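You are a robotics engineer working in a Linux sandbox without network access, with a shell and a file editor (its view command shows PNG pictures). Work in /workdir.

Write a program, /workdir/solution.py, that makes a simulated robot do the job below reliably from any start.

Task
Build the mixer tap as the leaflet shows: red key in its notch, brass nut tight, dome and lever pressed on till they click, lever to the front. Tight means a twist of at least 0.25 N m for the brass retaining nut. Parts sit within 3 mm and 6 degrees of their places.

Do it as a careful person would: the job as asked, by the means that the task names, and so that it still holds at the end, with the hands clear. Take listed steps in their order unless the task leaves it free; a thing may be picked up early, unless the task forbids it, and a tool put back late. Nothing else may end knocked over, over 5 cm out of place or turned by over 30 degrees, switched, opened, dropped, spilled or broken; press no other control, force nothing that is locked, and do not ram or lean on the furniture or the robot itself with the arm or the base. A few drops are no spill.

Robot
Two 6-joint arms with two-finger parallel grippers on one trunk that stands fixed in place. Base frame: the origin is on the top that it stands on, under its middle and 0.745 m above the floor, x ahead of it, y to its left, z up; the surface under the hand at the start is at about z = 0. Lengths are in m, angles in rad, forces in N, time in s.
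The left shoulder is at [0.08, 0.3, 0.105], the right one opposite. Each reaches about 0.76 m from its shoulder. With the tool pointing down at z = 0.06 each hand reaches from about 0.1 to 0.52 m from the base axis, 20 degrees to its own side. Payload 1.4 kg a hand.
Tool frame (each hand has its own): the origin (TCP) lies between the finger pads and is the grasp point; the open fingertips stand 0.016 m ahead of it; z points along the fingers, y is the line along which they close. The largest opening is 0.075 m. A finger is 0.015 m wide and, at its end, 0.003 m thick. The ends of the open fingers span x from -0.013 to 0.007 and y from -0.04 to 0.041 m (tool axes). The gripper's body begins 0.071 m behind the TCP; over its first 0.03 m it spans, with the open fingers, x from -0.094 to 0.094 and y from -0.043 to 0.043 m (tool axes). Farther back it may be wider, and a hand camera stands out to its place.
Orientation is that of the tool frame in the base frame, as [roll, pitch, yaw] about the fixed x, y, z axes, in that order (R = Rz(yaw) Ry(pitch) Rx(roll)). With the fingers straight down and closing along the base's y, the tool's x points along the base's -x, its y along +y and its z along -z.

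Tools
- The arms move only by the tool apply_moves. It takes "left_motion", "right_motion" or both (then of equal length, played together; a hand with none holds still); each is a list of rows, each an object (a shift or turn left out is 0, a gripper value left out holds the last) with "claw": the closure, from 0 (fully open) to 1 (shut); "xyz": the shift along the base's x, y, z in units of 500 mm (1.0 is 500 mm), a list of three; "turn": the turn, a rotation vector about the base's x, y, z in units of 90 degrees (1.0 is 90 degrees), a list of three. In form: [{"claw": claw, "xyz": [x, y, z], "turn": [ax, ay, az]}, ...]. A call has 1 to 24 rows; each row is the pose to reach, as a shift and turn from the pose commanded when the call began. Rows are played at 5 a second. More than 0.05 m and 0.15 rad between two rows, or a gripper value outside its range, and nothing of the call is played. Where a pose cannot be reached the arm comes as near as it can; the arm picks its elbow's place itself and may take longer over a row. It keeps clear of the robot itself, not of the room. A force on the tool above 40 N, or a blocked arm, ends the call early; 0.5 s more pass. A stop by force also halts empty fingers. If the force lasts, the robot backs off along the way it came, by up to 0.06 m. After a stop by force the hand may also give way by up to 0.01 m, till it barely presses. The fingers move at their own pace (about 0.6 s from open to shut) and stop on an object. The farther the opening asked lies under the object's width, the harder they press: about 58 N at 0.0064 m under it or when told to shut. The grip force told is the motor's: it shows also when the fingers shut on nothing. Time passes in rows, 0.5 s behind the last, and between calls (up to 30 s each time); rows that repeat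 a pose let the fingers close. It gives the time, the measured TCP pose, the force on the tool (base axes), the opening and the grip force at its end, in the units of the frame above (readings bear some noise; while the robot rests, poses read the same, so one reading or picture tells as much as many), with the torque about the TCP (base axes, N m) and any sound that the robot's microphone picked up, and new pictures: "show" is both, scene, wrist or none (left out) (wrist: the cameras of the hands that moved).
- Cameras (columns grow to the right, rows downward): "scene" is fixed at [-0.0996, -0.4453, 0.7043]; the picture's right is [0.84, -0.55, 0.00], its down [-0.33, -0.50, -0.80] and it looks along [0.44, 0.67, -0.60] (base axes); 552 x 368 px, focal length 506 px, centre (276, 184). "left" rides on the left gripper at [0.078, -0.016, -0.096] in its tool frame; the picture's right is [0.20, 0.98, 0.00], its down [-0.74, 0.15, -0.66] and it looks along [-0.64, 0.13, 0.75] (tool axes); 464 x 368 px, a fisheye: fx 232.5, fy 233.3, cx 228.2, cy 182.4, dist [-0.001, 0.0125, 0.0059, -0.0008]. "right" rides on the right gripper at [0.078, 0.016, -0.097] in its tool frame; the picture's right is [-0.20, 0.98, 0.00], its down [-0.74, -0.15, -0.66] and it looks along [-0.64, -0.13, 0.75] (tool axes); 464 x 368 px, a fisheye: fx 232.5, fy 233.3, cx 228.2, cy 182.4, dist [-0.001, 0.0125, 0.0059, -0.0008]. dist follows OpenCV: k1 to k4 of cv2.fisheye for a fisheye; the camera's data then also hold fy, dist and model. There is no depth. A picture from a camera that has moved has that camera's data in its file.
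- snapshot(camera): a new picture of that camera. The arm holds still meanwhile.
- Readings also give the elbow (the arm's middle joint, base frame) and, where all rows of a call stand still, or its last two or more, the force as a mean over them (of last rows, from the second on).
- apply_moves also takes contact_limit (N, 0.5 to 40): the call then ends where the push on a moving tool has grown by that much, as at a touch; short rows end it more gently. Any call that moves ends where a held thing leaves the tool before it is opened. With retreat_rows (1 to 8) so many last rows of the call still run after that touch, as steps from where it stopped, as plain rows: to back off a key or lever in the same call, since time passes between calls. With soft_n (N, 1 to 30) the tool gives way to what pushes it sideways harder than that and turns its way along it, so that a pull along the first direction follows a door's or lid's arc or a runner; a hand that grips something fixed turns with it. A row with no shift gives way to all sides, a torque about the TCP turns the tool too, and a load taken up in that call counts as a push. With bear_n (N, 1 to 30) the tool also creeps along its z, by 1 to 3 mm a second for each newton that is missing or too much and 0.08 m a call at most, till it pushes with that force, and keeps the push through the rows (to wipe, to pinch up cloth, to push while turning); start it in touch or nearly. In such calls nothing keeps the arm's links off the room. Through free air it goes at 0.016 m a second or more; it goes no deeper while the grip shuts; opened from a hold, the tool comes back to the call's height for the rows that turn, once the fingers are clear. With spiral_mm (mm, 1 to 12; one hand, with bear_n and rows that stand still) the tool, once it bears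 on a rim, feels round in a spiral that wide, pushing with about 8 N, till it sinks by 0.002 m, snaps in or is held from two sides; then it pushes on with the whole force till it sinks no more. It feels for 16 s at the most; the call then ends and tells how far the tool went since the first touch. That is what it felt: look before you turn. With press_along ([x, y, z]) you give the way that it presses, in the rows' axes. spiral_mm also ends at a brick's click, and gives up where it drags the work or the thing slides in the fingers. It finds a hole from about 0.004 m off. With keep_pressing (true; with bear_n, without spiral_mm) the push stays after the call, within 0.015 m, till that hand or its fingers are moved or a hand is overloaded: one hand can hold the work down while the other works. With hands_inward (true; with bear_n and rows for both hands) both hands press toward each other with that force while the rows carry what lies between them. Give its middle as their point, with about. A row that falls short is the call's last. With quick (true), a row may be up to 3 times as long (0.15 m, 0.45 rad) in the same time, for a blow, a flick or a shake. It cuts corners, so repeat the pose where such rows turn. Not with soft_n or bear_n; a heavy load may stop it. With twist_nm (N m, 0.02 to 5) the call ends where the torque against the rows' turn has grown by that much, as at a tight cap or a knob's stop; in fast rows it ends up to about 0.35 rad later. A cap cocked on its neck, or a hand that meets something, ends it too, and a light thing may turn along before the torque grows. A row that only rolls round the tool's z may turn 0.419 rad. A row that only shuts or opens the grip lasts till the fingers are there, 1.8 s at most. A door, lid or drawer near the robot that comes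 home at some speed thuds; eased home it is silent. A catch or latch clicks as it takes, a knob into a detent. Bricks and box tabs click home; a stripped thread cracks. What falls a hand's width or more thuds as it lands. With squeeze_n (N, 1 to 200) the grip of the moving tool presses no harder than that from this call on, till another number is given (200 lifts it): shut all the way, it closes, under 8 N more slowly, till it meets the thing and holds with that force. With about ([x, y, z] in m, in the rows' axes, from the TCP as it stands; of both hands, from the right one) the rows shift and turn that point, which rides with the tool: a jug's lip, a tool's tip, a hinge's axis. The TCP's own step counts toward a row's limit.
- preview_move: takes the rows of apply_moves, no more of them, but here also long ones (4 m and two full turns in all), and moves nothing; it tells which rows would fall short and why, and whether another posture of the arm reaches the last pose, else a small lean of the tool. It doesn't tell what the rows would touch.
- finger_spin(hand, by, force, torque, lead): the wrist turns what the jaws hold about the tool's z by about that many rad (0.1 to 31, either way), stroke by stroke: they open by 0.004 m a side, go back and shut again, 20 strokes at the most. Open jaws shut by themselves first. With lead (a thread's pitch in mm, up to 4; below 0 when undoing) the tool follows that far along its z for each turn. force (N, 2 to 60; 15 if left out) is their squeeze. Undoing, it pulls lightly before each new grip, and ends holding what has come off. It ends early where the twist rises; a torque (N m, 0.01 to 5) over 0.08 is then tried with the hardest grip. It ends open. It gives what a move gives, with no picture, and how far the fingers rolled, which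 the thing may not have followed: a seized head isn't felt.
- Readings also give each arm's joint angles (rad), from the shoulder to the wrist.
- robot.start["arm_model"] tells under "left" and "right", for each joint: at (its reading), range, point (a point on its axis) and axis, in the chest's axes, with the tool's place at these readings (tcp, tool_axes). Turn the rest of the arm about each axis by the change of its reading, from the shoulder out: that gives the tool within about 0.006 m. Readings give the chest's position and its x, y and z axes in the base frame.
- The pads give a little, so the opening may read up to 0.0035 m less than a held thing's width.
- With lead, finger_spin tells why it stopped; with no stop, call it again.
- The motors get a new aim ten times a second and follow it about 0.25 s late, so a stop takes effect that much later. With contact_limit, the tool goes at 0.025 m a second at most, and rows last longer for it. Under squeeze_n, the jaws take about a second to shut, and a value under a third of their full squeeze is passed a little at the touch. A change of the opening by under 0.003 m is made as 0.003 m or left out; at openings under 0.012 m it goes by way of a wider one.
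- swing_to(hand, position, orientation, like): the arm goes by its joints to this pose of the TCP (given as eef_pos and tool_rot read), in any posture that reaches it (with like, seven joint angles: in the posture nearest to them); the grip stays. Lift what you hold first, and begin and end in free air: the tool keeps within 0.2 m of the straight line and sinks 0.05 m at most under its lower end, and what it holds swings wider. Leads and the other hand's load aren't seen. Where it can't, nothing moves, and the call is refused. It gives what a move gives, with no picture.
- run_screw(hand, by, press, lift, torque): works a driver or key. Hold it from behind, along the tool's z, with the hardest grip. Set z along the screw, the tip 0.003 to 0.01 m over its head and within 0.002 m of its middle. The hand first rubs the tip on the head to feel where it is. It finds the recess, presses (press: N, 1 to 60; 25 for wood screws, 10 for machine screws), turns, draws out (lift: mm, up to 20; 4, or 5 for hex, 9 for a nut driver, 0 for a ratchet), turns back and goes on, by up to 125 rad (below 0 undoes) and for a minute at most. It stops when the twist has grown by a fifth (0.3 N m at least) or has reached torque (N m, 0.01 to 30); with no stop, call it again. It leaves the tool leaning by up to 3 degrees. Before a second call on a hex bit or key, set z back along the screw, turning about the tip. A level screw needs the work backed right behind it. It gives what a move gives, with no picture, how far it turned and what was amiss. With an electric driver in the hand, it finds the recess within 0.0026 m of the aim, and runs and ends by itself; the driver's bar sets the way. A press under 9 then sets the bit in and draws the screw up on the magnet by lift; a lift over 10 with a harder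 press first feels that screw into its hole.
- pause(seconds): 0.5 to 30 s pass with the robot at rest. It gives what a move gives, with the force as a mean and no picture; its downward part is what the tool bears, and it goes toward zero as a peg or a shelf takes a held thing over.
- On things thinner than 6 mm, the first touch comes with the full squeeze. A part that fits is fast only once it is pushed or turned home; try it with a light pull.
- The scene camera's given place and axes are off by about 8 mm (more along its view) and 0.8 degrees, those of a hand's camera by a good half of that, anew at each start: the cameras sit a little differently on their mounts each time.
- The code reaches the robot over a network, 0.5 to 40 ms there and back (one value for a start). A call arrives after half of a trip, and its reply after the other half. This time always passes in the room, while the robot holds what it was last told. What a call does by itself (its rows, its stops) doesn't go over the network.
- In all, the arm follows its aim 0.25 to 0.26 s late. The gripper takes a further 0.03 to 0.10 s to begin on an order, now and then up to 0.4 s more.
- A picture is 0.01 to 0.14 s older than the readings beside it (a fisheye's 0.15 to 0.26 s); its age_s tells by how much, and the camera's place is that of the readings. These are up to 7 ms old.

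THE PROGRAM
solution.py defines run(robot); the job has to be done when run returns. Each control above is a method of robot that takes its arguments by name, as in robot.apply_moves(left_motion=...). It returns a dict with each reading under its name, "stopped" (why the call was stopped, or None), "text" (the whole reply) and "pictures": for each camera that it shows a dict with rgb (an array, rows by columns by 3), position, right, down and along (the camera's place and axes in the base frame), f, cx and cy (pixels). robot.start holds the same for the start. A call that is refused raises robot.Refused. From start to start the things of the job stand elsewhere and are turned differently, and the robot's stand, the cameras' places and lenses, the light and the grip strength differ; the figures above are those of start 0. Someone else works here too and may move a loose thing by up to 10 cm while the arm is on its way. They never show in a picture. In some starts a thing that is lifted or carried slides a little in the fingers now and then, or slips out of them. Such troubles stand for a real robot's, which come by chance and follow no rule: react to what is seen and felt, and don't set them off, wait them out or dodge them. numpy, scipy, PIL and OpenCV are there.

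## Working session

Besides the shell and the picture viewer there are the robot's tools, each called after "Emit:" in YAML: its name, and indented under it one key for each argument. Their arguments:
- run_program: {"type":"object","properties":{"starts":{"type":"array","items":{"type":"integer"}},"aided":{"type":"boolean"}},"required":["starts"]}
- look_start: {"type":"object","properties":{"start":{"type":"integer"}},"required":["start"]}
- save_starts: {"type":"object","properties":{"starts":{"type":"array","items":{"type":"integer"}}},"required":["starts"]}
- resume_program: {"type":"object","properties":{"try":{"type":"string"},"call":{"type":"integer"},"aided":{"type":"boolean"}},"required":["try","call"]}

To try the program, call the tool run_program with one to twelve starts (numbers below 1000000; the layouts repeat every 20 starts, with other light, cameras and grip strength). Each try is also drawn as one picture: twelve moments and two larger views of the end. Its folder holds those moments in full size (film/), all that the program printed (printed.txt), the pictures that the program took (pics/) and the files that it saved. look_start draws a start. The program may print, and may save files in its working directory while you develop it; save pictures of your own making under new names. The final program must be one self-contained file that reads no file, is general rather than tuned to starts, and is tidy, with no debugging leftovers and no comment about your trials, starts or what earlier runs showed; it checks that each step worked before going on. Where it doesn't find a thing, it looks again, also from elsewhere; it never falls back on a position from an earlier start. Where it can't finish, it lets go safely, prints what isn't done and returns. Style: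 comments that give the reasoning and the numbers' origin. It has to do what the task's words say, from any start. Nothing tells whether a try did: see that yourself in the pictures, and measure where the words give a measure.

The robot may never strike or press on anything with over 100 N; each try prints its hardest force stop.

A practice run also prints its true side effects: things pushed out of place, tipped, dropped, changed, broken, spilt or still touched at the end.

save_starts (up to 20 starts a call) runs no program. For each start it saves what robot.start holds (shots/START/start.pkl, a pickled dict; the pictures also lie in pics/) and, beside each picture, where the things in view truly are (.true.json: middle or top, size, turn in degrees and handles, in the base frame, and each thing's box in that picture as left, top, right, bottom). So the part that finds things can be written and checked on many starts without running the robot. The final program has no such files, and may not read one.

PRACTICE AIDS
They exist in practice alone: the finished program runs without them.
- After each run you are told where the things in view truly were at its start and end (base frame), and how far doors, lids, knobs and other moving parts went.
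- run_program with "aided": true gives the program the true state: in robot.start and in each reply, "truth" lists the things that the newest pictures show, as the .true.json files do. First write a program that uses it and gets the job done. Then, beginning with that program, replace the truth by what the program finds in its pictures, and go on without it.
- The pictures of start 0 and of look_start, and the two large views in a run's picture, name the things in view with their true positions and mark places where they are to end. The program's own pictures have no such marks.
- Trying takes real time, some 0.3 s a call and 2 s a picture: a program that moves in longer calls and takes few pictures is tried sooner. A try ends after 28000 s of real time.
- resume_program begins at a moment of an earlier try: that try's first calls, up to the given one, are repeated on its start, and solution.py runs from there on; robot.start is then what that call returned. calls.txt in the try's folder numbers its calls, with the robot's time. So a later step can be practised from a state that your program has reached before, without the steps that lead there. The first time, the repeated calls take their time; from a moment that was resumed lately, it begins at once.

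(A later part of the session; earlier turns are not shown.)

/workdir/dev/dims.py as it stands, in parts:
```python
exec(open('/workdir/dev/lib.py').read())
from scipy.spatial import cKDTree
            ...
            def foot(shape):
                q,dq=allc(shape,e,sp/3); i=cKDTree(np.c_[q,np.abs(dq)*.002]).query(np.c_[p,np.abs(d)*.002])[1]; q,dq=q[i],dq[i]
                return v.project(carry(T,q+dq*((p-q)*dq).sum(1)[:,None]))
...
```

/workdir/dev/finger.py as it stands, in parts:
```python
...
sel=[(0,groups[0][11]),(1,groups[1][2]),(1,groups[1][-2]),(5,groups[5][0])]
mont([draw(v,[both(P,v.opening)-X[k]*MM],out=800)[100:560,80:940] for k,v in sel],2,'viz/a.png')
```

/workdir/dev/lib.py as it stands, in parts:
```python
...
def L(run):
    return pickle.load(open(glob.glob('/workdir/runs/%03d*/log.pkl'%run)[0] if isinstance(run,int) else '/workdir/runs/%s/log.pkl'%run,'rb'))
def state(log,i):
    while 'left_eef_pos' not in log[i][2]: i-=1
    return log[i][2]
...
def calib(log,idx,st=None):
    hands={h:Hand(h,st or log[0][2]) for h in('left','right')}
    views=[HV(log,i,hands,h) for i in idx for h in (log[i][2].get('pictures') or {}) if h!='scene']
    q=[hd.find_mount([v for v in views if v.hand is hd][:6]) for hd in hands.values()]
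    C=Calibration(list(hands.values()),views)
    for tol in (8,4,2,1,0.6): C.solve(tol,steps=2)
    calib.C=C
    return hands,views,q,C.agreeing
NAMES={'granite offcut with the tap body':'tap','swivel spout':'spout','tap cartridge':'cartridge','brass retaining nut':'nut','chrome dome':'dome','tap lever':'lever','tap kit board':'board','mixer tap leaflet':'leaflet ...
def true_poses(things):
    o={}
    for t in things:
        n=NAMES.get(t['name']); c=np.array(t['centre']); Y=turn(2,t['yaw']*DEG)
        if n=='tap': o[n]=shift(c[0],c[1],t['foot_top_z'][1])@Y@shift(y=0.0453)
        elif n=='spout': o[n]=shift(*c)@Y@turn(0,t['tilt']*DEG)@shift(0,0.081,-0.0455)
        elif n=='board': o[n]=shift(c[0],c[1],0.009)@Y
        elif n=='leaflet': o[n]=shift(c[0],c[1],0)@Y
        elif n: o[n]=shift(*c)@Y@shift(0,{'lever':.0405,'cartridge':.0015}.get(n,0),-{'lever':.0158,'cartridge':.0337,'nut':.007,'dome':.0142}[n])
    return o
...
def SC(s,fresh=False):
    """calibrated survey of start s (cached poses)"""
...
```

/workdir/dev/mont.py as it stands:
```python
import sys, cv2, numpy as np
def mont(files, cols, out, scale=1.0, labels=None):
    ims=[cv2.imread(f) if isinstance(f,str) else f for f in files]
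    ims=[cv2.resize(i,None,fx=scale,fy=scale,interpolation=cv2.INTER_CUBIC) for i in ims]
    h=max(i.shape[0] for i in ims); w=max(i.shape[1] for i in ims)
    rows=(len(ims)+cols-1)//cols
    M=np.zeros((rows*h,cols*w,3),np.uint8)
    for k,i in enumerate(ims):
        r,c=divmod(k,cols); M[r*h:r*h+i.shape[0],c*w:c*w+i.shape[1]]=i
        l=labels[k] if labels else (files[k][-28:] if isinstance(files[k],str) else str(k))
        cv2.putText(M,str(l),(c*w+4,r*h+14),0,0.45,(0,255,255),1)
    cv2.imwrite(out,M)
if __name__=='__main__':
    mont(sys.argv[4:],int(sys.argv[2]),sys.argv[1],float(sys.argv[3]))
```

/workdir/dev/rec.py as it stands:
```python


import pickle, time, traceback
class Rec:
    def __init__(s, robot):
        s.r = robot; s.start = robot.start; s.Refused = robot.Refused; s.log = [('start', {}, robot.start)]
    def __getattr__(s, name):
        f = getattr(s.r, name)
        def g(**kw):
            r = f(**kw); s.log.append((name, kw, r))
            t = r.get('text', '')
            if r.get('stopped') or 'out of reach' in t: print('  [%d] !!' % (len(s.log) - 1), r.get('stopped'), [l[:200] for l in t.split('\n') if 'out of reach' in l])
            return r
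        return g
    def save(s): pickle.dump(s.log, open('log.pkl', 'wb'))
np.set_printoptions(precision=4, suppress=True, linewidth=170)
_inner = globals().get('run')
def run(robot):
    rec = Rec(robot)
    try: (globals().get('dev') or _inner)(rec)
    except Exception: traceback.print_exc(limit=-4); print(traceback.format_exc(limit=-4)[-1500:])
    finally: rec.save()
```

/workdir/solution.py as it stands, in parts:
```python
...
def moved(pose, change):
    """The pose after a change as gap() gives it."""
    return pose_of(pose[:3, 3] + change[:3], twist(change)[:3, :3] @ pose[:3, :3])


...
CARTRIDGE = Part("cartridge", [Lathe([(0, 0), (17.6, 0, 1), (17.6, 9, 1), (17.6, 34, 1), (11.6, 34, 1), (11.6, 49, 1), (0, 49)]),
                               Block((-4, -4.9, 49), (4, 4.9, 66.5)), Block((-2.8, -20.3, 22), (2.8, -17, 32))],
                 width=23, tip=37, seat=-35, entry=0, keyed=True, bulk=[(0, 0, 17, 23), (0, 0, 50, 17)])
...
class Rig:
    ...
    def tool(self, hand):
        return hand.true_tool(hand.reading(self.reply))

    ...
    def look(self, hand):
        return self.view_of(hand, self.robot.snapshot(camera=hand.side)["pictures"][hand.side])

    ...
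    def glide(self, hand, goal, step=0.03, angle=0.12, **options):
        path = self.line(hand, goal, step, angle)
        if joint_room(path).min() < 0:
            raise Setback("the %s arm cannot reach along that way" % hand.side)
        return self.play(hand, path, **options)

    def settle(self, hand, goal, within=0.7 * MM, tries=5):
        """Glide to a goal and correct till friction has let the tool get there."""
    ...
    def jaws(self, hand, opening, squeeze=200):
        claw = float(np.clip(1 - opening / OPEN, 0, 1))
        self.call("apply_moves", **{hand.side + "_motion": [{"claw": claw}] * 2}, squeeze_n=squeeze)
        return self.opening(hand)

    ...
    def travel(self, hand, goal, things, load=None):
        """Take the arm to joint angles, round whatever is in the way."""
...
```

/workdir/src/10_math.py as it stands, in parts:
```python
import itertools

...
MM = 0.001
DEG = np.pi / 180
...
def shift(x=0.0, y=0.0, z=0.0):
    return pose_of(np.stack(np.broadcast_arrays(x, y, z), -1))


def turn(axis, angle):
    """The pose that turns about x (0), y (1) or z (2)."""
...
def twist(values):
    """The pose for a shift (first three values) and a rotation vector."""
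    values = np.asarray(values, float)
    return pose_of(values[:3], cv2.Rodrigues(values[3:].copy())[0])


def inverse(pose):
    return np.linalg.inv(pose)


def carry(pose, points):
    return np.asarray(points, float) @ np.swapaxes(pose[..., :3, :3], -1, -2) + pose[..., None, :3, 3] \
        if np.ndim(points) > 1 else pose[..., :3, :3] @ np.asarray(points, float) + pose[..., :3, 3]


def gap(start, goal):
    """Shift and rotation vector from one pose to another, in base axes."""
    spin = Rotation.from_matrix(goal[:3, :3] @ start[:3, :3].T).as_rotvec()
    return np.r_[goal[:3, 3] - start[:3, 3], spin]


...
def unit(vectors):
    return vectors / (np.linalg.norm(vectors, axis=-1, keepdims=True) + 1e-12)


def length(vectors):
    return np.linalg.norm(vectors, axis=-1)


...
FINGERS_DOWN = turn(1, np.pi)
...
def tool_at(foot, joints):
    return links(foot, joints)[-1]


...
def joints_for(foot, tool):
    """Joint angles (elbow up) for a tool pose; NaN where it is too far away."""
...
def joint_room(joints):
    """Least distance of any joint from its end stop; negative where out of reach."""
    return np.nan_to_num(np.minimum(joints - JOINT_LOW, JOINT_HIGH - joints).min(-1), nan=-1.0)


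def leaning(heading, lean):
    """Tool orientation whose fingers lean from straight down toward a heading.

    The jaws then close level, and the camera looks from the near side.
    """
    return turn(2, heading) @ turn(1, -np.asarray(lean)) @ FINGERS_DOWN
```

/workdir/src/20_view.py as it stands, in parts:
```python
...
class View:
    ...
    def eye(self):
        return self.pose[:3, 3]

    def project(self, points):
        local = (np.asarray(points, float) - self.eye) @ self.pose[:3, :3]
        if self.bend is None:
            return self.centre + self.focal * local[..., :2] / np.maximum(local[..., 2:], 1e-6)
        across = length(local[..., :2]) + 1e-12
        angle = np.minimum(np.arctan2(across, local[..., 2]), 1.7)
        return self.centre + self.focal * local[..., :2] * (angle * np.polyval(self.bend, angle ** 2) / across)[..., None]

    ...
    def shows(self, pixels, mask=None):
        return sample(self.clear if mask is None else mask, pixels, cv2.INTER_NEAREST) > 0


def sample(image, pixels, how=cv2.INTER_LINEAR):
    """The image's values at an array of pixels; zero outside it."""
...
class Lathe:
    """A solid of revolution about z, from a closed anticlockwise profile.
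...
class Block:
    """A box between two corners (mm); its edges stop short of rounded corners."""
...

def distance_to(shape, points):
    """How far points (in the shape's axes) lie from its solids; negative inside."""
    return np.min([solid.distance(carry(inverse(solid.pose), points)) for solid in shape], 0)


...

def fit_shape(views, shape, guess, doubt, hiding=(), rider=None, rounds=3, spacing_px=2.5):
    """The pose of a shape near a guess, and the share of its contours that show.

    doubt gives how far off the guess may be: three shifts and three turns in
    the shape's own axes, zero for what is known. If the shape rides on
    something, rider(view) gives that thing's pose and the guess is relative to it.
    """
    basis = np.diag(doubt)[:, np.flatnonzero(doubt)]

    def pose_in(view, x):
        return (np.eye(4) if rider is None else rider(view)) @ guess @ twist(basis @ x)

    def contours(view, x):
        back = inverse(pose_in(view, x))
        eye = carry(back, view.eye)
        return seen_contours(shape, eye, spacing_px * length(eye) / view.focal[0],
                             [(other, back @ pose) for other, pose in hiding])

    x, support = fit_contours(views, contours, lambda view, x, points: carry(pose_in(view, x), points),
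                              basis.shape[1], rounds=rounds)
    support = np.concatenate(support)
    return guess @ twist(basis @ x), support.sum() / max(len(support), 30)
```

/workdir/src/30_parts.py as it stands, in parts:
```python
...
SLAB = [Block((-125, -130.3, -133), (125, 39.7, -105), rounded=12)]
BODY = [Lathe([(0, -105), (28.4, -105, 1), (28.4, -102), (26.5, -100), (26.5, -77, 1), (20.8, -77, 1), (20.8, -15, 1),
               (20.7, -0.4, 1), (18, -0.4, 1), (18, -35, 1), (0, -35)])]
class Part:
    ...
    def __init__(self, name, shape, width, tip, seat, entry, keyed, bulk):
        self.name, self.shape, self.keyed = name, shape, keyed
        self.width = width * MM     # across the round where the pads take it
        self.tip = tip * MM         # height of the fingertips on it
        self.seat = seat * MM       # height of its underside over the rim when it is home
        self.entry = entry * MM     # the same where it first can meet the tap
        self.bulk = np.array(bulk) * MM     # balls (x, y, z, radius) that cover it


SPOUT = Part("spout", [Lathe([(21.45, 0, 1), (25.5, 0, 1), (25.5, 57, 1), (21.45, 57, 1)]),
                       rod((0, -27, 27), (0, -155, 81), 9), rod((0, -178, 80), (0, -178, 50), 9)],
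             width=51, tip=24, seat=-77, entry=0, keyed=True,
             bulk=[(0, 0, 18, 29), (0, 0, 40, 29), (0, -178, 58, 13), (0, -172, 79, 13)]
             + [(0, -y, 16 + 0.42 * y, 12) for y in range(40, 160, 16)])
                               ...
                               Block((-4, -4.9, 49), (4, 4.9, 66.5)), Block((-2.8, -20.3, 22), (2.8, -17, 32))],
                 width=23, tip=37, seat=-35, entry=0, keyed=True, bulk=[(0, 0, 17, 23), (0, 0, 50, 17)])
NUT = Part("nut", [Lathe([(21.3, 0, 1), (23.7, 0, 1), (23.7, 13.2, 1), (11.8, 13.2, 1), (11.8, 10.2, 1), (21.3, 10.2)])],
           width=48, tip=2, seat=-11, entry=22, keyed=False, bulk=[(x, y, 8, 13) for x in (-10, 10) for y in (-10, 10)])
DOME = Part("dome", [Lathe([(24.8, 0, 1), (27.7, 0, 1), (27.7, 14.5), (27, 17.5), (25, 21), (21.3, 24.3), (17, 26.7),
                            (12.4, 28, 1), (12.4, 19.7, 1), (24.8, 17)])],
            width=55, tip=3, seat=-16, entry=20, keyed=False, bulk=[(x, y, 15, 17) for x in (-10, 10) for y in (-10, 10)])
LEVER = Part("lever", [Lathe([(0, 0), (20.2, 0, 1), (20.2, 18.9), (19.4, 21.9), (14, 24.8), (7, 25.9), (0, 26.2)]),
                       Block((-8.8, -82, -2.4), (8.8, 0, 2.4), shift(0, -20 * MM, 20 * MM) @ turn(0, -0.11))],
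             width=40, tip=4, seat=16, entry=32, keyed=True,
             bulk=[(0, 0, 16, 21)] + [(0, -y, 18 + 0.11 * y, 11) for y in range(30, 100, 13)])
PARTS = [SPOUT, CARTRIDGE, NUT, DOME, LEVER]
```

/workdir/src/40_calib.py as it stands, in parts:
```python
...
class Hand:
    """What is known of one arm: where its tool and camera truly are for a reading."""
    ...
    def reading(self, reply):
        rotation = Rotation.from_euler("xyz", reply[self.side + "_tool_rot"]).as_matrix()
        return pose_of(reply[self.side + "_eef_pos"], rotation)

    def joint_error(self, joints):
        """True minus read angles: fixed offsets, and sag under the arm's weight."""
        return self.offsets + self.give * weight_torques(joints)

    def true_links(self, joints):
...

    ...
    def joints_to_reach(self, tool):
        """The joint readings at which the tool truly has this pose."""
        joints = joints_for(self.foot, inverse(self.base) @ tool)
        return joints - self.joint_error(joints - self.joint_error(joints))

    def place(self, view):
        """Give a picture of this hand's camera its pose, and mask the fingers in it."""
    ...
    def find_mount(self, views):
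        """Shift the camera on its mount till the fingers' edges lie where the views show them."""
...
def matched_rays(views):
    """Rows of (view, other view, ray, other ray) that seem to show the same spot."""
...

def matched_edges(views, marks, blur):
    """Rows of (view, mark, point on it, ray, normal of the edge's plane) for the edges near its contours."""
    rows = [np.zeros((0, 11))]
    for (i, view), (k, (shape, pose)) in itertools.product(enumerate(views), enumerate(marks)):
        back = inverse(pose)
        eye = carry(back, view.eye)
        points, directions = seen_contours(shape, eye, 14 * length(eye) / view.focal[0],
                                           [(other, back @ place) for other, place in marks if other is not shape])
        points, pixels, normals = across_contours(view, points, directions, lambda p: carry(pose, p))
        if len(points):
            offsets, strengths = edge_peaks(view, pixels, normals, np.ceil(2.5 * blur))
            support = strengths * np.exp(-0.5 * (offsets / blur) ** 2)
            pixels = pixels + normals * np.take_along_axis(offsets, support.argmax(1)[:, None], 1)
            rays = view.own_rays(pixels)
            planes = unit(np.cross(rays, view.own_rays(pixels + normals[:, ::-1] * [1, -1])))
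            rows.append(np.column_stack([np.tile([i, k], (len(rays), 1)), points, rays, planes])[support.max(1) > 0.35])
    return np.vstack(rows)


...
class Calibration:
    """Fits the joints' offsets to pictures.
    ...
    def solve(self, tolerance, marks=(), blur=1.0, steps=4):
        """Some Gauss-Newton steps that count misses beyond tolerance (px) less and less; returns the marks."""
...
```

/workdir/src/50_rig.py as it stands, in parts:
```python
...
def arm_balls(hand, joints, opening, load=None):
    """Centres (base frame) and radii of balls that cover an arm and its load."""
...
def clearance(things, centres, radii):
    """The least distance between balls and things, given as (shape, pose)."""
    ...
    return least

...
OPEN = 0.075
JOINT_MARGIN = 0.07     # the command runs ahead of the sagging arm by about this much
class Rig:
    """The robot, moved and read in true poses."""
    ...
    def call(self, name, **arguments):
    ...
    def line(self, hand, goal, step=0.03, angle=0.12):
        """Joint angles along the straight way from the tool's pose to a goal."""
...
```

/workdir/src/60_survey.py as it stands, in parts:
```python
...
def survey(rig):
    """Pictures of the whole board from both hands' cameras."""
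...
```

```bash
cd /workdir; cp src/40_calib.py dev/calib_with_marks.py.txt; python3 - <<'E'
s=open('src/40_calib.py').read()
i=s.index('def matched_edges')
s=s[:i]+'''# What is sought of an arm, as (usual value, scatter), measured on this robot:
# the six joints' offsets, their give (rad per N m), the camera's turn on its
# mount, and the shift and tilt of the arm's foot.
UNKNOWNS = np.vstack([np.array([(0, 0.7), (0, 0.8), (1.3, 0.8), (-0.7, 2.4), (0, 1.5), (0, 2)]) * DEG,
                      [(0, 0), (0.0003, 0.0007), (0.0005, 0.002), (0.002, 0.007), (0.02, 0.008), (0.007, 0.02)],
                      np.array([(0, 0.35)] * 3) * DEG, np.array([(4.5, 12), (0, 4), (-1, 4)]) * MM,
                      np.array([(0, 0.3), (-1.2, 0.5), (0, 0)]) * DEG])
# In usual working postures the fingertips lie only some millimetres from their reading.
USUAL = joints_for(np.zeros(3), shift([0.24, 0.34, 0.3, 0.3], [0, 0, -0.15, 0.15], [0.04, 0.11, 0.08, 0.08]) @ FINGERS_DOWN)
TIP_DOUBT = np.array([4, 5, 3]) * MM
PLAY = 0.1 * DEG


def calibrate(hands, views):
    """Fit the arms' errors so that the rays to the same spot meet in all views.

    A camera turns about the fingertips, which find_mount has pinned, and each
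    view has the play of the joints to itself. Returns the number of matches
    that then agree within a pixel.
    """
    spots = matched_rays(views)
    first, second = spots[:, :2].T.astype(int)
    mounts = [hand.mount for hand in hands]
    joints = np.array([joints_for(view.hand.foot, view.reading) for view in views])
    shared = len(hands) * len(UNKNOWNS)

    def cameras(x):
        poses = np.zeros((len(views), 4, 4))
        played = joints + x[shared:].reshape(-1, 6) * PLAY
        for hand, mount, scaled in zip(hands, mounts, x[:shared].reshape(len(hands), -1)):
            hand.offsets, hand.give, swivel, stand = np.split(UNKNOWNS[:, 0] + scaled * UNKNOWNS[:, 1], [6, 12, 15])
            hand.mount = twist(np.r_[0, 0, 0, swivel]) @ mount
            hand.base = shift(*hand.foot) @ twist(stand) @ shift(*-hand.foot)
            own = np.array([view.hand is hand for view in views])
            poses[own] = hand.true_links(played[own])[-1] @ hand.mount
        return poses

    def misses(x):
        """By how many pixels the rays miss each other, then how far the fingertips are off."""
        poses = cameras(x)
        a = np.einsum("nij,nj->ni", poses[first, :3, :3], spots[:, 2:5])
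        b = np.einsum("nij,nj->ni", poses[second, :3, :3], spots[:, 5:8])
        base = unit(poses[second, :3, 3] - poses[first, :3, 3])
        across_a, across_b = np.cross(base, a), np.cross(base, b)
        skew = (across_a * b).sum(1) / np.sqrt((across_a ** 2 + across_b ** 2).sum(1))
        tips = [(hand.true_links(USUAL)[-1] - tool_at(hand.foot, USUAL))[:, :3, 3] / TIP_DOUBT for hand in hands]
        return np.r_[skew * views[0].focal[0], np.ravel(tips)]

    x = np.zeros(shared + 6 * len(views))
    # Gauss-Newton steps that heed a match less and less beyond a narrowing tolerance (px).
    for tolerance in (12, 8, 5, 3, 2, 1.4, 1, 0.6, 0.6):
        miss, step = misses(x), np.zeros(len(x))
        slopes = np.column_stack([misses(x + 1e-4 * e) - miss for e in np.eye(len(x))]) / 1e-4
        for _ in range(6):
            weights = np.ones(len(miss))
            weights[:len(spots)] = 1 / (tolerance ** 2 + (miss + slopes @ step)[:len(spots)] ** 2)
            weighted = slopes.T * weights
            step = -np.linalg.solve(weighted @ slopes + np.eye(len(x)), weighted @ miss + x)
        x = x + step
    agreeing = int((np.abs(misses(x)[:len(spots)]) < 1).sum())
    for view, pose in zip(views, cameras(x)):
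        view.hand.place(view)
        view.pose, view.tool = pose, pose @ inverse(view.hand.mount)
    return agreeing
'''
open('src/40_calib.py','w').write(s)
s=open('dev/lib.py').read()
i=s.index('    C=Calibration('); j=s.index('NAMES=')
s=s[:i]+'    return hands,views,q,calibrate(list(hands.values()),views)\n'+s[j:]
open('dev/lib.py','w').write(s)
E
sed -i 's/^from scipy.optimize import least_squares\n//' src/10_math.py; sed -i '/least_squares/d' src/10_math.py
rm -rf dev/cache; cat > /tmp/a.py <<'E'
exec(open('dev/lib.py').read())
for s in range(int(sys.argv[1]),20,2):
    hands,views,T,(q,n)=SC(s)
    o=''
    for P in PARTS:
        pp,ss=fit_shape(views,P.shape,T[P.name],[.004,.004,.003,.05*(P is SPOUT),.03*(P is SPOUT),.05*P.keyed]); o+=' %s %.2f'%((gap(T[P.name],pp)[:3]*1000).round(0).astype(int),ss)
    print(s,n,o,'spoutz %.3f'%T['spout'][2,3])
E
export OMP_NUM_THREADS=1 OPENBLAS_NUM_THREADS=1; python3 /tmp/a.py 0 > /tmp/o0 2>&1 & python3 /tmp/a.py 1 > /tmp/o1 2>&1; wait; cat /tmp/o0 /tmp/o1
```

```text
0 613  [ 1 -1  2] 0.38 [0 0 0] 0.41 [ 2  0 -1] 0.59 [ 2  0 -1] 0.34 [ 3  0 -2] 0.40 spoutz 0.010
2 536  [0 0 3] 0.44 [ 1 -1  2] 0.51 [1 0 1] 0.65 [1 0 1] 0.45 [2 0 0] 0.49 spoutz 0.017
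4 444  [-2 -3  3] 0.43 [-1  0  4] 0.39 [-4 -6 -1] 0.47 [4 1 0] 0.38 [1 0 4] 0.35 spoutz 0.016
6 627  [0 1 3] 0.37 [-3 -1  1] 0.50 [-2 -2  0] 0.60 [-2 -1  0] 0.39 [-2 -1 -1] 0.42 spoutz 0.016
8 818  [-1  1  1] 0.34 [1 0 0] 0.51 [ 0  0 -2] 0.65 [ 0  0 -1] 0.41 [ 3  0 -2] 0.41 spoutz 0.016
10 482  [-1  3 -3] 0.43 [-1  0  2] 0.49 [-1 -1  1] 0.60 [-1 -2  2] 0.42 [ 0  0 -1] 0.42 spoutz 0.015
12 830  [ 0 -1  2] 0.44 [ 1 -1  1] 0.45 [ 1 -2 -1] 0.59 [0 0 0] 0.39 [ 2 -1 -2] 0.45 spoutz 0.017
14 587  [1 0 4] 0.38 [ 0 -1  1] 0.49 [1 0 0] 0.70 [1 0 0] 0.45 [ 1  0 -1] 0.40 spoutz 0.016
16 807  [4 0 4] 0.41 [-1 -1  2] 0.49 [-1  0  0] 0.61 [ 0  0 -2] 0.38 [1 0 0] 0.41 spoutz 0.016
18 797  [2 0 5] 0.43 [ 0 -1  2] 0.45 [-2 -1  0] 0.54 [ 0 -1  1] 0.41 [-1  0  0] 0.38 spoutz 0.017
1 614  [2 3 4] 0.41 [0 1 1] 0.56 [ 0  0 -1] 0.65 [-1  1 -1] 0.42 [ 1  1 -2] 0.45 spoutz 0.016
3 737  [-1  0  1] 0.46 [ 1 -1  1] 0.45 [ 1 -1  0] 0.53 [ 0  0 -2] 0.38 [ 2 -1 -5] 0.44 spoutz 0.017
5 708  [1 0 1] 0.41 [-1  0  3] 0.45 [-1 -1  2] 0.50 [ 0 -1  1] 0.39 [ 3 -1  0] 0.38 spoutz 0.018
7 646  [0 0 5] 0.40 [-2  0  1] 0.47 [-1  1  0] 0.60 [-2  2  0] 0.47 [-1  1 -1] 0.40 spoutz 0.016
9 641  [-1  1  1] 0.39 [-2  0  1] 0.48 [0 0 0] 0.66 [-1 -1 -1] 0.39 [ 1 -1 -1] 0.40 spoutz 0.016
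11 595  [2 0 3] 0.40 [-1  0  1] 0.35 [-3  1  0] 0.49 [-3  1  1] 0.37 [-1  1  1] 0.40 spoutz 0.016
13 624  [0 0 4] 0.47 [ 0 -1  3] 0.53 [0 0 2] 0.66 [0 0 1] 0.40 [ 1 -1 -1] 0.44 spoutz 0.016
15 716  [2 1 4] 0.45 [ 0 -1  1] 0.54 [-2 -1  0] 0.53 [-2  0  1] 0.44 [ 1  0 -1] 0.42 spoutz 0.015
17 666  [0 0 3] 0.42 [ 1 -1  1] 0.43 [ 0 -1  2] 0.60 [ 2 -1  1] 0.40 [ 3 -1 -1] 0.39 spoutz 0.017
19 667  [-6 -2  4] 0.39 [-1  1  4] 0.47 [-1  1  3] 0.60 [-1  2  3] 0.47 [ 0 -1  1] 0.42 spoutz 0.016
```

```bash
cd /workdir; python3 - <<'E'
s=open('src/20_view.py').read()
s=s.replace('''def distance_to(shape''','''def placed(shape, pose):
    """The same solids, moved to a pose."""
    solids = [copy.copy(solid) for solid in shape]
    for solid in solids:
        solid.pose = pose @ solid.pose
    return solids


def distance_to(shape''')
s=s.replace('''def fit_shape(views, shape, guess, doubt, hiding=(), rider=None, rounds=3, spacing_px=2.5):''','''def fit_shape(views, shape, guess, doubt, hiding=(), rider=None, heading=0.0, spacing_px=2.5):''')
s=s.replace('''    the shape's own axes, zero for what is known. If the shape rides on
    something, rider(view) gives that thing's pose and the guess is relative to it.
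    """
    basis = np.diag(doubt)[:, np.flatnonzero(doubt)]
''','''    the shape's own axes (turned by heading about its z), zero for what is
    known. If the shape rides on something, rider(view) gives that thing's
    pose and the guess is relative to it.
    """
    basis = np.kron(np.eye(2), turn(2, heading)[:3, :3]) @ np.diag(doubt)[:, np.flatnonzero(doubt)]
''').replace('basis.shape[1], rounds=rounds)','basis.shape[1])')
open('src/20_view.py','w').write(s)
s=open('src/10_math.py').read()
s=s.replace('import itertools','import copy\nimport itertools')
open('src/10_math.py','w').write(s)
s=open('src/40_calib.py').read()
s=s.replace("self.joint_error(joints - self.joint_error(joints))","self.joint_error(joints - self.offsets)")
open('src/40_calib.py','w').write(s)
s=open('src/30_parts.py').read()
s=s.replace('width=51, tip=24','width=51, tip=26').replace('width=23, tip=37','width=23, tip=41').replace('width=48, tip=2,','width=48, tip=6.5,').replace('width=55, tip=3','width=55, tip=7').replace('width=40, tip=4','width=40, tip=8')
s=s.replace("# height of the fingertips on it","# height of the pads' ends on it")
open('src/30_parts.py','w').write(s)
E
cat > /tmp/a.py <<'E'
exec(open('dev/lib.py').read())
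def ortho(v,B,z,res=0.001):
    x,y=np.meshgrid(np.arange(.18,-.18,-res),np.arange(.45,-.45,-res),indexing='ij')
    P=carry(B,np.stack([x,y,0*x+z],-1).reshape(-1,3)).reshape(x.shape+(3,))
    u=v.project(P); m=v.shows(u); im=sample(v.rgb,u).astype(np.float32)
    im/=np.median(im[m])/120; im[~m]=np.nan
    return im
import warnings; warnings.simplefilter('ignore')
ims=[]
data=[SC(s) for s in (1,3,5,7,9,12,14,19,2,6)]
for z in (0,0.015,0.055):
    A=np.array([np.nanmedian([ortho(v,T['board']@turn(2,np.pi/2),z,0.0015) for v in views if v.shows(v.project(T['board'][:3,3][None]+[[0,-.3,0],[0,0,0],[0,.3,0]])).any()],0) for hands,views,T,_ in data])
    im=np.nan_to_num(np.nanmedian(A,0)).clip(0,255).astype(np.uint8)[...,::-1].copy()
    im=cv2.resize(im,None,fx=2.25,fy=2.25,interpolation=cv2.INTER_CUBIC)
    for y in range(-400,401,50): cv2.line(im,(int((450-y)*1.5),0),(int((450-y)*1.5),8),(0,0,255)); cv2.putText(im,str(y),(int((450-y)*1.5),20),0,.35,(0,0,255))
    for x in range(-150,151,50): cv2.line(im,(0,int((180-x)*1.5)),(8,int((180-x)*1.5)),(0,0,255)); cv2.putText(im,str(x),(10,int((180-x)*1.5)),0,.35,(0,0,255))
    ims.append(im)
mont(ims,1,'viz/a.png',0.85)
E
python3 /tmp/a.py
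```

```text
(no output)
```

View /workdir/viz/a.png

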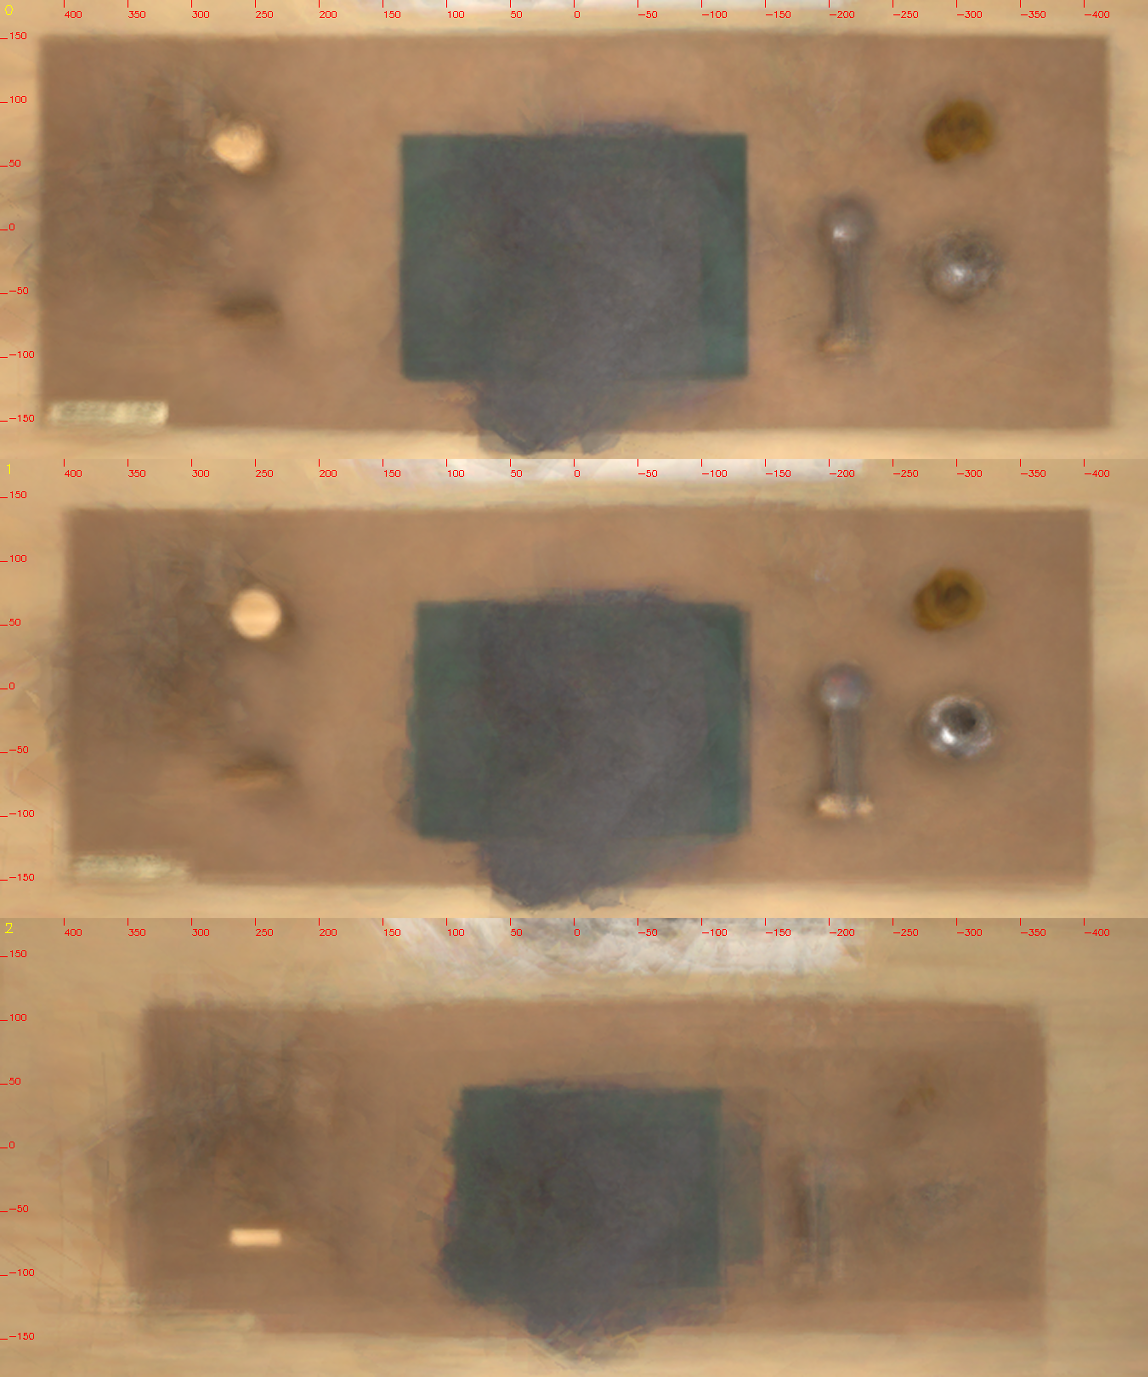

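```bash
cd /workdir; cat >> src/30_parts.py <<'E'

# The kit board (origin: the middle of its top, x ahead) with its rests, and the
# leaflet that leans back just behind it.
BOARD = [Block((-155, -420, -9), (155, 420, 0))]
MAT = [Block((-115, -135, 0), (75, 135, 2))]
RESTS = [Lathe([(0, 0), (19.5, 0, 1), (19.5, 15, 1), (0, 15)], shift(60 * MM, 250 * MM)),
         Block((-76, 230, 0), (-64, 270, 55)), Block((-96, -230, 0), (-84, -190, 20))]
LEAFLET = [Block((0, -600, -50), (300, 600, 340), shift(162 * MM) @ turn(1, 25 * DEG))]
# The board's level less the 4 mm by which fingertips may come nearer to it than
# to other things, and the camera's pole.
ROOM = [Block((-500, -900, -100), (900, 900, 5)), Block((-100, -50, 0), (50, 50, 700))]
E
cat > src/70_plan.py <<'E'


# ---------------------------------------------------------------- what is where

class Bench:
    """The poses of the board, the tap and the parts that are still loose."""

    def __init__(self):
        self.board = self.tap = None
        self.loose, self.fitted = {}, {}

    def tap_shape(self):
        return SLAB + BODY + [solid for part, seat in self.fitted.items() for solid in placed(part.shape, seat)]

    def things(self, but=None):
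        return [(ROOM, np.eye(4)), (RESTS + LEAFLET, self.board), (self.tap_shape(), self.tap)] \
            + [(part.shape, pose) for part, pose in self.loose.items() if part is not but]


# ---------------------------------------------------------------- choosing grasps

PAD_END = np.array([1, 0, 14]) * MM     # tool axes; the middle of a pad's end
HEADINGS, LEANS = (grid.ravel() for grid in np.meshgrid(np.arange(0, 360, 7.5) * DEG, np.arange(8, 45, 5) * DEG))
LIFT = 0.05
HOVER = 0.025
CLEAR = 0.006


def grasps(part):
    """Tool poses, in the part's axes, that take it by its round."""
    return shift(z=part.tip) @ leaning(HEADINGS, LEANS) @ shift(*-PAD_END)


def load_of(part, held):
    """The balls that cover a part, for its pose in the tool's axes."""
    return np.column_stack([carry(held, part.bulk[:, :3]), part.bulk[:, 3]])


def strain(hand, tools, lift):
    """How awkward tool poses are, each with the same one lifted; infinite out of reach."""
    joints = joints_for(hand.foot, inverse(hand.base) @ np.array([tools, shift(z=lift) @ tools])) - hand.offsets
    room = joint_room(joints).min(0)
    reach = length(tools[..., :2, 3] - hand.foot[:2])
    cost = (0.12 / np.maximum(room, 0.01)) ** 2 + (np.maximum(reach - 0.3, 0) / 0.15) ** 2 + (joints[0, ..., 4] / 0.6) ** 2
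    return np.where(room > JOINT_MARGIN, cost, np.inf)


def roomy(rig, hand, tools, lift, things):
    """Whether the open hand is clear of things at each tool pose and on the way up from it."""
    joints = hand.joints_to_reach(shift(z=np.array([0, lift / 2, lift]))[:, None] @ tools)
    return clearance(things, *arm_balls(hand, joints, OPEN)).min(0) > CLEAR


def grasp_costs(rig, hand, part, pose, lift, things):
    """The cost of each grasp on a part that stands at a pose among things."""
    tools = pose @ grasps(part)
    # The finger is symmetric about the upright at a lean of 17 degrees.
    costs = strain(hand, tools, lift) + ((LEANS - 20 * DEG) / (18 * DEG)) ** 2
    within = np.flatnonzero(np.isfinite(costs))
    if len(within):
        costs[within[~roomy(rig, hand, tools[within], lift, things + [(part.shape, pose)])]] = np.inf
    return costs
E
cat > dev/d0.py <<'E'
NAMES={'granite offcut with the tap body':'tap','swivel spout':'spout','tap cartridge':'cartridge','brass retaining nut':'nut','chrome dome':'dome','tap lever':'lever','tap kit board':'board','mixer tap leaflet':'leaflet'}
def true_poses(things):
    o={}
    for t in things:
        n=NAMES.get(t['name']); c=np.array(t['centre']); Y=turn(2,t['yaw']*DEG)
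        if n=='tap': o[n]=shift(c[0],c[1],t['foot_top_z'][1])@Y@shift(y=0.0453)
        elif n=='spout': o[n]=shift(*c)@Y@turn(0,t['tilt']*DEG)@shift(0,0.081,-0.0455)
        elif n=='board': o[n]=shift(c[0],c[1],0.009)@Y@turn(2,np.pi/2)
        elif n=='leaflet': o[n]=shift(c[0],c[1],0)@Y
        elif n: o[n]=shift(*c)@Y@shift(0,{'lever':.0405,'cartridge':.0015}.get(n,0),-{'lever':.0158,'cartridge':.0337,'nut':.007,'dome':.0142}[n])
    return o
BY={p.name:p for p in PARTS}
def truth(robot):
    T={}
    for l in robot.log: T.update(true_poses(l[2].get('truth',[])))
    return T
def mm(g): return (np.asarray(g)*np.repeat([1000,57.3],3)[:len(g)]).round(1)
def save_state(robot,rig,bench,**more):
    n=len(robot.log)-1
    pickle.dump(dict(hands=[h.__dict__ for h in rig.hands],board=bench.board,tap=bench.tap,loose={p.name:v for p,v in bench.loose.items()},fitted={p.name:v for p,v in bench.fitted.items()},more=more),open('state%d.pkl'%n,'wb'))
    print('state',n)
def load_state(robot,f):
    d=pickle.load(open('/workdir/runs/'+f,'rb'))
    rig=Rig.__new__(Rig); rig.robot=robot; rig.reply=robot.start; rig.rng=np.random.default_rng(0); rig.hands=[]
    for hd in d['hands']:
        h=Hand.__new__(Hand); h.__dict__.update(hd); rig.hands.append(h)
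    b=Bench(); b.board=d['board']; b.tap=d['tap']; b.loose={BY[k]:v for k,v in d['loose'].items()}; b.fitted={BY[k]:v for k,v in d['fitted'].items()}
    if 'left_eef_pos' not in rig.reply: rig.call('pause',seconds=0.5)
    return rig,b,d['more']
def begin(robot):
    rig=Rig(robot); views=survey(rig)
    for hand in rig.hands: hand.find_mount([v for v in views if v.hand is hand])
    print('agree',calibrate(rig.hands,views))
    T=truth(robot); b=Bench(); b.board=T['board']
    b.tap=fit_shape(views,SLAB+BODY,T['tap'],[.003,.003,.002,.005,.005,.02])[0]
    for P in PARTS: b.loose[P]=fit_shape(views,P.shape,T[P.name],[.003,.003,.002,.05*(P is SPOUT),.03*(P is SPOUT),.05*P.keyed])[0]
    return rig,b,views
E
cat > /tmp/a.py <<'E'
exec(open('dev/lib.py').read())
class R: pass
for s in range(20):
    hands,views,T,_=SC(s); b=Bench(); b.board=T['board']@turn(2,np.pi/2); b.tap=T['tap']; b.loose={P:T[P.name] for P in PARTS}
    o=''; t0=time.time()
    for P in PARTS:
        o+=' | '+P.name[:3]
        for h in hands.values():
            a=grasp_costs(None,h,P,b.loose[P],LIFT,b.things(P))
            f=grasp_costs(None,h,P,b.tap@shift(z=P.seat),P.entry-P.seat+HOVER,b.things(P))
            A=a.reshape(8,-1); F=f.reshape(8,-1)
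            o+=' %s %.0f/%.0f/%.0f/%.0f'%(h.side[0],a.min(),f.min(),(a+f).min(),(A.min(1)+F.min(1)).min())
        b.fitted[P]=shift(z=P.seat); del b.loose[P]
    print(s,o.replace('inf','-'),'%.1fs'%(time.time()-t0))
E
python3 /tmp/a.py
```

```text
0  | spo l 1/0/1/1 r -/-/-/- | car l 0/0/1/1 r 1/-/-/- | nut l 3/0/3/3 r 1/-/-/- | dom l 2/0/2/2 r 0/-/-/- | lev l 1/0/1/1 r 1/-/-/- 0.3s
1  | spo l 0/0/-/1 r -/1/-/- | car l 2/0/-/2 r 0/1/-/2 | nut l 4/0/-/4 r 0/1/-/1 | dom l 3/0/3/3 r 0/1/2/1 | lev l 1/1/7/3 r 0/1/8/1 0.3s
2  | spo l 0/0/1/0 r -/2/-/- | car l 2/0/4/3 r 1/2/8/3 | nut l 4/0/7/5 r 0/2/3/3 | dom l 3/0/4/3 r 0/2/3/3 | lev l 2/0/-/5 r 0/2/-/4 0.3s
3  | spo l 1/1/2/1 r -/4/-/- | car l 5/0/6/6 r 2/3/6/6 | nut l 6/0/-/8 r 1/3/4/4 | dom l 4/0/5/5 r 0/3/4/3 | lev l 2/0/3/3 r 0/4/8/6 0.3s
4  | spo l 1/5/-/10 r 2/0/3/3 | car l -/3/-/- r 0/0/-/1 | nut l -/3/-/- r 0/0/2/1 | dom l -/3/-/- r 0/0/3/0 | lev l -/-/-/- r 0/0/-/1 0.3s
5  | spo l 0/0/1/1 r -/2/-/- | car l 4/0/10/4 r 1/2/-/3 | nut l -/0/-/- r 0/2/3/3 | dom l 5/0/6/6 r 0/2/2/2 | lev l -/0/-/- r 0/2/-/3 0.3s
6  | spo l 1/0/-/1 r -/4/-/- | car l 3/0/-/3 r 1/4/-/6 | nut l 5/0/8/6 r 0/4/6/5 | dom l 3/0/4/4 r 0/4/6/6 | lev l 2/1/3/3 r 0/4/6/6 0.3s
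7  | spo l 0/0/1/0 r -/3/-/- | car l -/0/-/- r -/3/-/- | nut l -/0/-/- r 1/3/6/5 | dom l 2/0/3/2 r 0/3/5/4 | lev l -/0/-/- r -/3/-/- 0.3s
8  | spo l 1/1/4/2 r -/-/-/- | car l 2/0/3/2 r 2/-/-/- | nut l 3/0/4/3 r 1/-/-/- | dom l 2/0/2/2 r 0/-/-/- | lev l -/1/-/- r 3/-/-/- 0.3s
9  | spo l 0/0/1/1 r -/2/-/- | car l 1/0/2/2 r 2/2/5/5 | nut l 2/0/3/2 r 1/2/4/3 | dom l 1/0/-/2 r 0/2/-/3 | lev l 1/0/-/1 r 0/2/-/3 0.3s
10  | spo l 0/1/-/2 r -/0/-/- | car l 3/2/-/5 r 0/0/-/0 | nut l -/1/-/- r 0/0/2/1 | dom l -/1/-/- r 0/0/3/0 | lev l 5/2/-/7 r 0/0/1/0 0.3s
11  | spo l 0/0/2/1 r -/-/-/- | car l 2/1/-/2 r 3/-/-/- | nut l 4/0/5/5 r 1/-/-/- | dom l 2/0/3/2 r 0/-/-/- | lev l 1/1/2/2 r 1/-/-/- 0.3s
12  | spo l 1/0/1/1 r -/5/-/- | car l 3/0/-/3 r 2/3/-/6 | nut l -/0/-/- r 0/3/-/5 | dom l 4/0/-/5 r 0/3/-/4 | lev l 2/0/-/2 r 0/-/-/- 0.3s
13  | spo l 0/0/1/1 r -/3/-/- | car l 2/1/3/3 r 2/3/6/5 | nut l 4/0/6/4 r 0/3/6/4 | dom l 2/0/3/2 r 0/3/4/3 | lev l 1/1/3/2 r 0/3/6/4 0.3s
14  | spo l 0/0/0/0 r -/2/-/- | car l 4/0/8/4 r 1/2/9/4 | nut l -/0/-/- r 0/2/5/3 | dom l 4/0/-/5 r 0/2/5/2 | lev l 2/0/-/3 r 0/2/-/3 0.3s
15  | spo l 0/0/2/1 r -/2/-/- | car l 1/0/2/2 r 1/2/5/3 | nut l 4/0/-/4 r 0/2/-/3 | dom l 2/0/4/2 r 0/2/4/3 | lev l 1/0/2/1 r 0/2/4/3 0.3s
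16  | spo l 0/0/1/1 r -/5/-/- | car l 1/0/2/1 r 2/4/10/8 | nut l 2/0/4/2 r 0/4/8/6 | dom l 1/0/2/2 r 0/4/6/6 | lev l 1/0/1/1 r 0/-/-/- 0.3s
17  | spo l 0/2/4/2 r 5/0/7/6 | car l -/2/-/- r 0/0/2/0 | nut l -/2/-/- r 0/0/1/0 | dom l -/2/-/- r 0/0/1/0 | lev l -/2/-/- r 0/0/-/0 0.3s
18  | spo l 0/0/-/1 r -/3/-/- | car l 3/0/5/3 r 1/3/-/5 | nut l 5/0/7/6 r 1/3/6/5 | dom l 2/0/6/3 r 0/3/5/4 | lev l -/0/-/- r 3/3/-/6 0.3s
19  | spo l 1/0/4/1 r -/3/-/- | car l -/0/-/- r 2/3/-/6 | nut l 5/0/-/5 r 1/3/-/5 | dom l 2/0/4/2 r 0/3/5/4 | lev l 3/0/-/3 r 1/3/-/5 0.3s
```

```bash
cd /workdir; python3 - <<'E'
s=open('src/70_plan.py').read()
i=s.index('def roomy')
s=s[:i]+'''def grasp_costs(hand, part, pose, lift, things):
    """The cost of each grasp on a part that stands at a pose among things."""
    tools = pose @ grasps(part)
    # The finger is symmetric about the upright at a lean of 17 degrees.
    costs = strain(hand, tools, lift) + ((LEANS - 20 * DEG) / (18 * DEG)) ** 2
    within = np.flatnonzero(np.isfinite(costs))
    if len(within):
        joints = hand.joints_to_reach(shift(z=np.array([0, lift / 2, lift]))[:, None] @ tools[within])
        balls = arm_balls(hand, joints, part.gape)
        # The pads have to pass the part itself closely, and may brush it.
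        room = np.minimum(clearance(things, *balls), clearance([(part.shape, pose)], *balls) + 5 * MM).min(0)
        costs[within] += np.where(room > 2 * MM, (5 * MM / np.maximum(room, MM)) ** 3, np.inf)
    return costs
'''
s=s.replace('CLEAR = 0.006\n','')
open('src/70_plan.py','w').write(s)
s=open('src/30_parts.py').read()
s=s.replace('''        self.tip =''','''        self.gape = (width + 19) * MM       # opening of the jaws on their way to it
        self.tip =''')
open('src/30_parts.py','w').write(s)
E
sed -i 's/grasp_costs(None,/grasp_costs(/' /tmp/a.py; python3 /tmp/a.py | sed -n '3p;6p;8p;9p;13p;19p;20p'
```

```text
2  | spo l 0/0/1/1 r -/2/-/- | car l 2/2/7/5 r 1/5/8/6 | nut l 5/0/7/5 r 0/2/4/3 | dom l 3/0/4/3 r 0/2/4/3 | lev l 2/0/4/3 r 1/2/-/3 0.4s
5  | spo l 0/0/1/1 r -/2/-/- | car l 4/3/16/7 r 1/5/-/6 | nut l -/0/-/- r 1/2/4/3 | dom l 5/0/7/6 r 0/2/3/3 | lev l -/1/-/- r 0/2/7/3 0.3s
7  | spo l 0/0/1/1 r -/3/-/- | car l -/2/-/- r 5/7/-/15 | nut l -/0/-/- r 1/3/6/5 | dom l 2/0/4/3 r 0/3/6/5 | lev l 4/1/-/6 r 2/4/-/6 0.3s
8  | spo l 1/1/2/2 r -/-/-/- | car l 2/2/5/5 r 2/-/-/- | nut l 3/0/4/4 r 1/-/-/- | dom l 2/0/3/2 r 0/-/-/- | lev l -/1/-/- r 3/-/-/- 0.3s
12  | spo l 1/0/1/1 r -/5/-/- | car l 3/2/-/6 r 2/7/-/10 | nut l -/0/-/- r 1/3/-/5 | dom l 4/0/-/5 r 0/3/10/5 | lev l 2/0/-/2 r 1/6/-/8 0.3s
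18  | spo l 0/0/-/1 r -/3/-/- | car l 3/2/8/6 r 1/7/-/9 | nut l 5/0/8/7 r 1/3/7/5 | dom l 3/0/7/3 r 0/3/6/5 | lev l -/0/-/- r 4/3/-/7 0.3s
19  | spo l 1/0/4/2 r -/3/-/- | car l 5/2/9/8 r 1/7/-/9 | nut l 5/0/-/6 r 1/3/-/5 | dom l 3/0/4/3 r 0/3/6/5 | lev l 3/0/-/4 r 1/4/-/6 0.3s
```

```bash
cd /workdir; cat > src/80_steps.py <<'E'


# ---------------------------------------------------------------- taking and bringing

class Grip:
    """A part in a hand: held is its pose in the tool's axes."""

    def __init__(self, hand, part, held):
        self.hand, self.part, self.held = hand, part, held

    def tool_for(self, pose):
        return pose @ inverse(self.held)


def between_pads(held):
    """A round part's pose in the tool's axes once the jaws have centred and squared it."""
    axis = held[:3, 2]
    change = np.r_[0, -held[1, 3], 0, np.cross(axis, unit(axis * [1, 0, 1]))]
    return moved(held, change)


def heading_of(held):
    """The way the fingers point, in the part's axes."""
    return np.arctan2(-held[1, 0], held[1, 1])


def take(rig, bench, hand, part, grasp):
    things = bench.things()
    rig.jaws(hand, part.gape)
    rig.travel(hand, hand.joints_to_reach(shift(z=LIFT) @ bench.loose[part] @ grasp), things)
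    views = []
    for doubt, lift in ((3 * MM, 0.4 * LIFT), (1.5 * MM, 0), (1.5 * MM, 0)):
        views.append(rig.look(hand))
        tilt = 1.5 * DEG * (part in (SPOUT, CARTRIDGE))
        pose, support = fit_shape(views, part.shape, bench.loose[part], [doubt, doubt, doubt / 2, tilt, tilt, 2 * DEG * part.keyed])
        print("  see", part.name, mm(gap(bench.loose[part], pose)), round(support, 2))
        bench.loose[part] = pose
        rig.settle(hand, shift(z=lift) @ pose @ grasp, within=1.5 * MM)
    held = inverse(rig.tool(hand)) @ pose
    width = rig.jaws(hand, 0)
    grip = Grip(hand, part, between_pads(held))
    print("  width", width, mm(gap(inverse(grasp), held)))
    del bench.loose[part]
    rig.glide(hand, shift(z=LIFT) @ rig.tool(hand))
    see_grip(rig, grip, [rig.look(hand)])
    return grip


def see_grip(rig, grip, views):
    doubt = [0.8 * MM, 0.4 * MM, 0.8 * MM, 0.4 * DEG, 1.0 * DEG, 1.5 * DEG * grip.part.keyed]
    held, support = fit_shape(views, grip.part.shape, grip.held, doubt, rider=lambda view: view.tool, heading=heading_of(grip.held))
    print("  held", mm(gap(grip.held, held)), round(support, 2))
    grip.held = held


def see_tap(bench, views, grip=None, doubt=1.5 * MM):
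    hiding = [] if grip is None else [(grip.part.shape, views[-1].tool @ grip.held)]
    pose, support = fit_shape(views, bench.tap_shape(), bench.tap, [doubt, doubt, doubt, 0.3 * DEG, 0.3 * DEG, 0.5 * DEG], hiding)
    print("  tap", mm(gap(bench.tap, pose)), round(support, 2))
    bench.tap = pose


def bring(rig, bench, grip, yaw=0.0):
    hand, part = grip.hand, grip.part

    def over(height):
        return grip.tool_for(bench.tap @ shift(z=part.entry + height) @ turn(2, yaw))

    rig.travel(hand, hand.joints_to_reach(over(HOVER)), bench.things(), load_of(part, grip.held))
    for height in (0.01, 0.004):
        view = rig.look(hand)
        see_tap(bench, [view], grip)
        rig.settle(hand, over(height))
    view = rig.look(hand)
    see_tap(bench, [view], grip)
    rig.settle(hand, over(0.004))
E
cat > dev/m1.py <<'E'
def rel(rig,b,g): 
    p=inverse(b.tap)@rig.tool(g.hand)@g.held
    return mm(gap(np.eye(4),p))
def dev(robot):
    rig,b,views=begin(robot); h=rig.hands[0]; P=SPOUT
    save_state(robot,rig,b)
    a=grasp_costs(h,P,b.loose[P],LIFT,b.things(P))
    f=grasp_costs(h,P,b.tap@shift(z=P.seat),P.entry-P.seat+HOVER,b.things(P))
    k=np.argmin(a+f); print('grasp',np.degrees([HEADINGS[k],LEANS[k]]),a[k],f[k])
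    g=take(rig,b,h,P,grasps(P)[k])
    bring(rig,b,g)
    print('rel',rel(rig,b,g)); robot.snapshot(camera='left')
    save_state(robot,rig,b,held=g.held)
    r=rig.call('apply_moves',left_motion=[{}]*2,bear_n=12,spiral_mm=4,press_along=list(-b.tap[:3,2]))
    print(r['text'][:1500]); print('rel',rel(rig,b,g)); robot.snapshot(camera='left')
    save_state(robot,rig,b,held=g.held)
E
cat > build.sh <<'E'
#!/bin/bash
# build.sh            -> final program
# build.sh rec        -> final program + recorder
# build.sh NAME       -> sources + recorder + dev/d0.py + dev/NAME.py (defines dev(robot))
cd /workdir
if [ -z "$1" ]; then cat src/*.py > solution.py
elif [ "$1" = rec ]; then cat src/*.py dev/rec.py > solution.py
else cat src/*.py dev/rec.py dev/d0.py dev/$1.py > solution.py; fi
python3 -m py_compile solution.py && wc -l solution.py
E
./build.sh m1
```

```text
1141 solution.py
```

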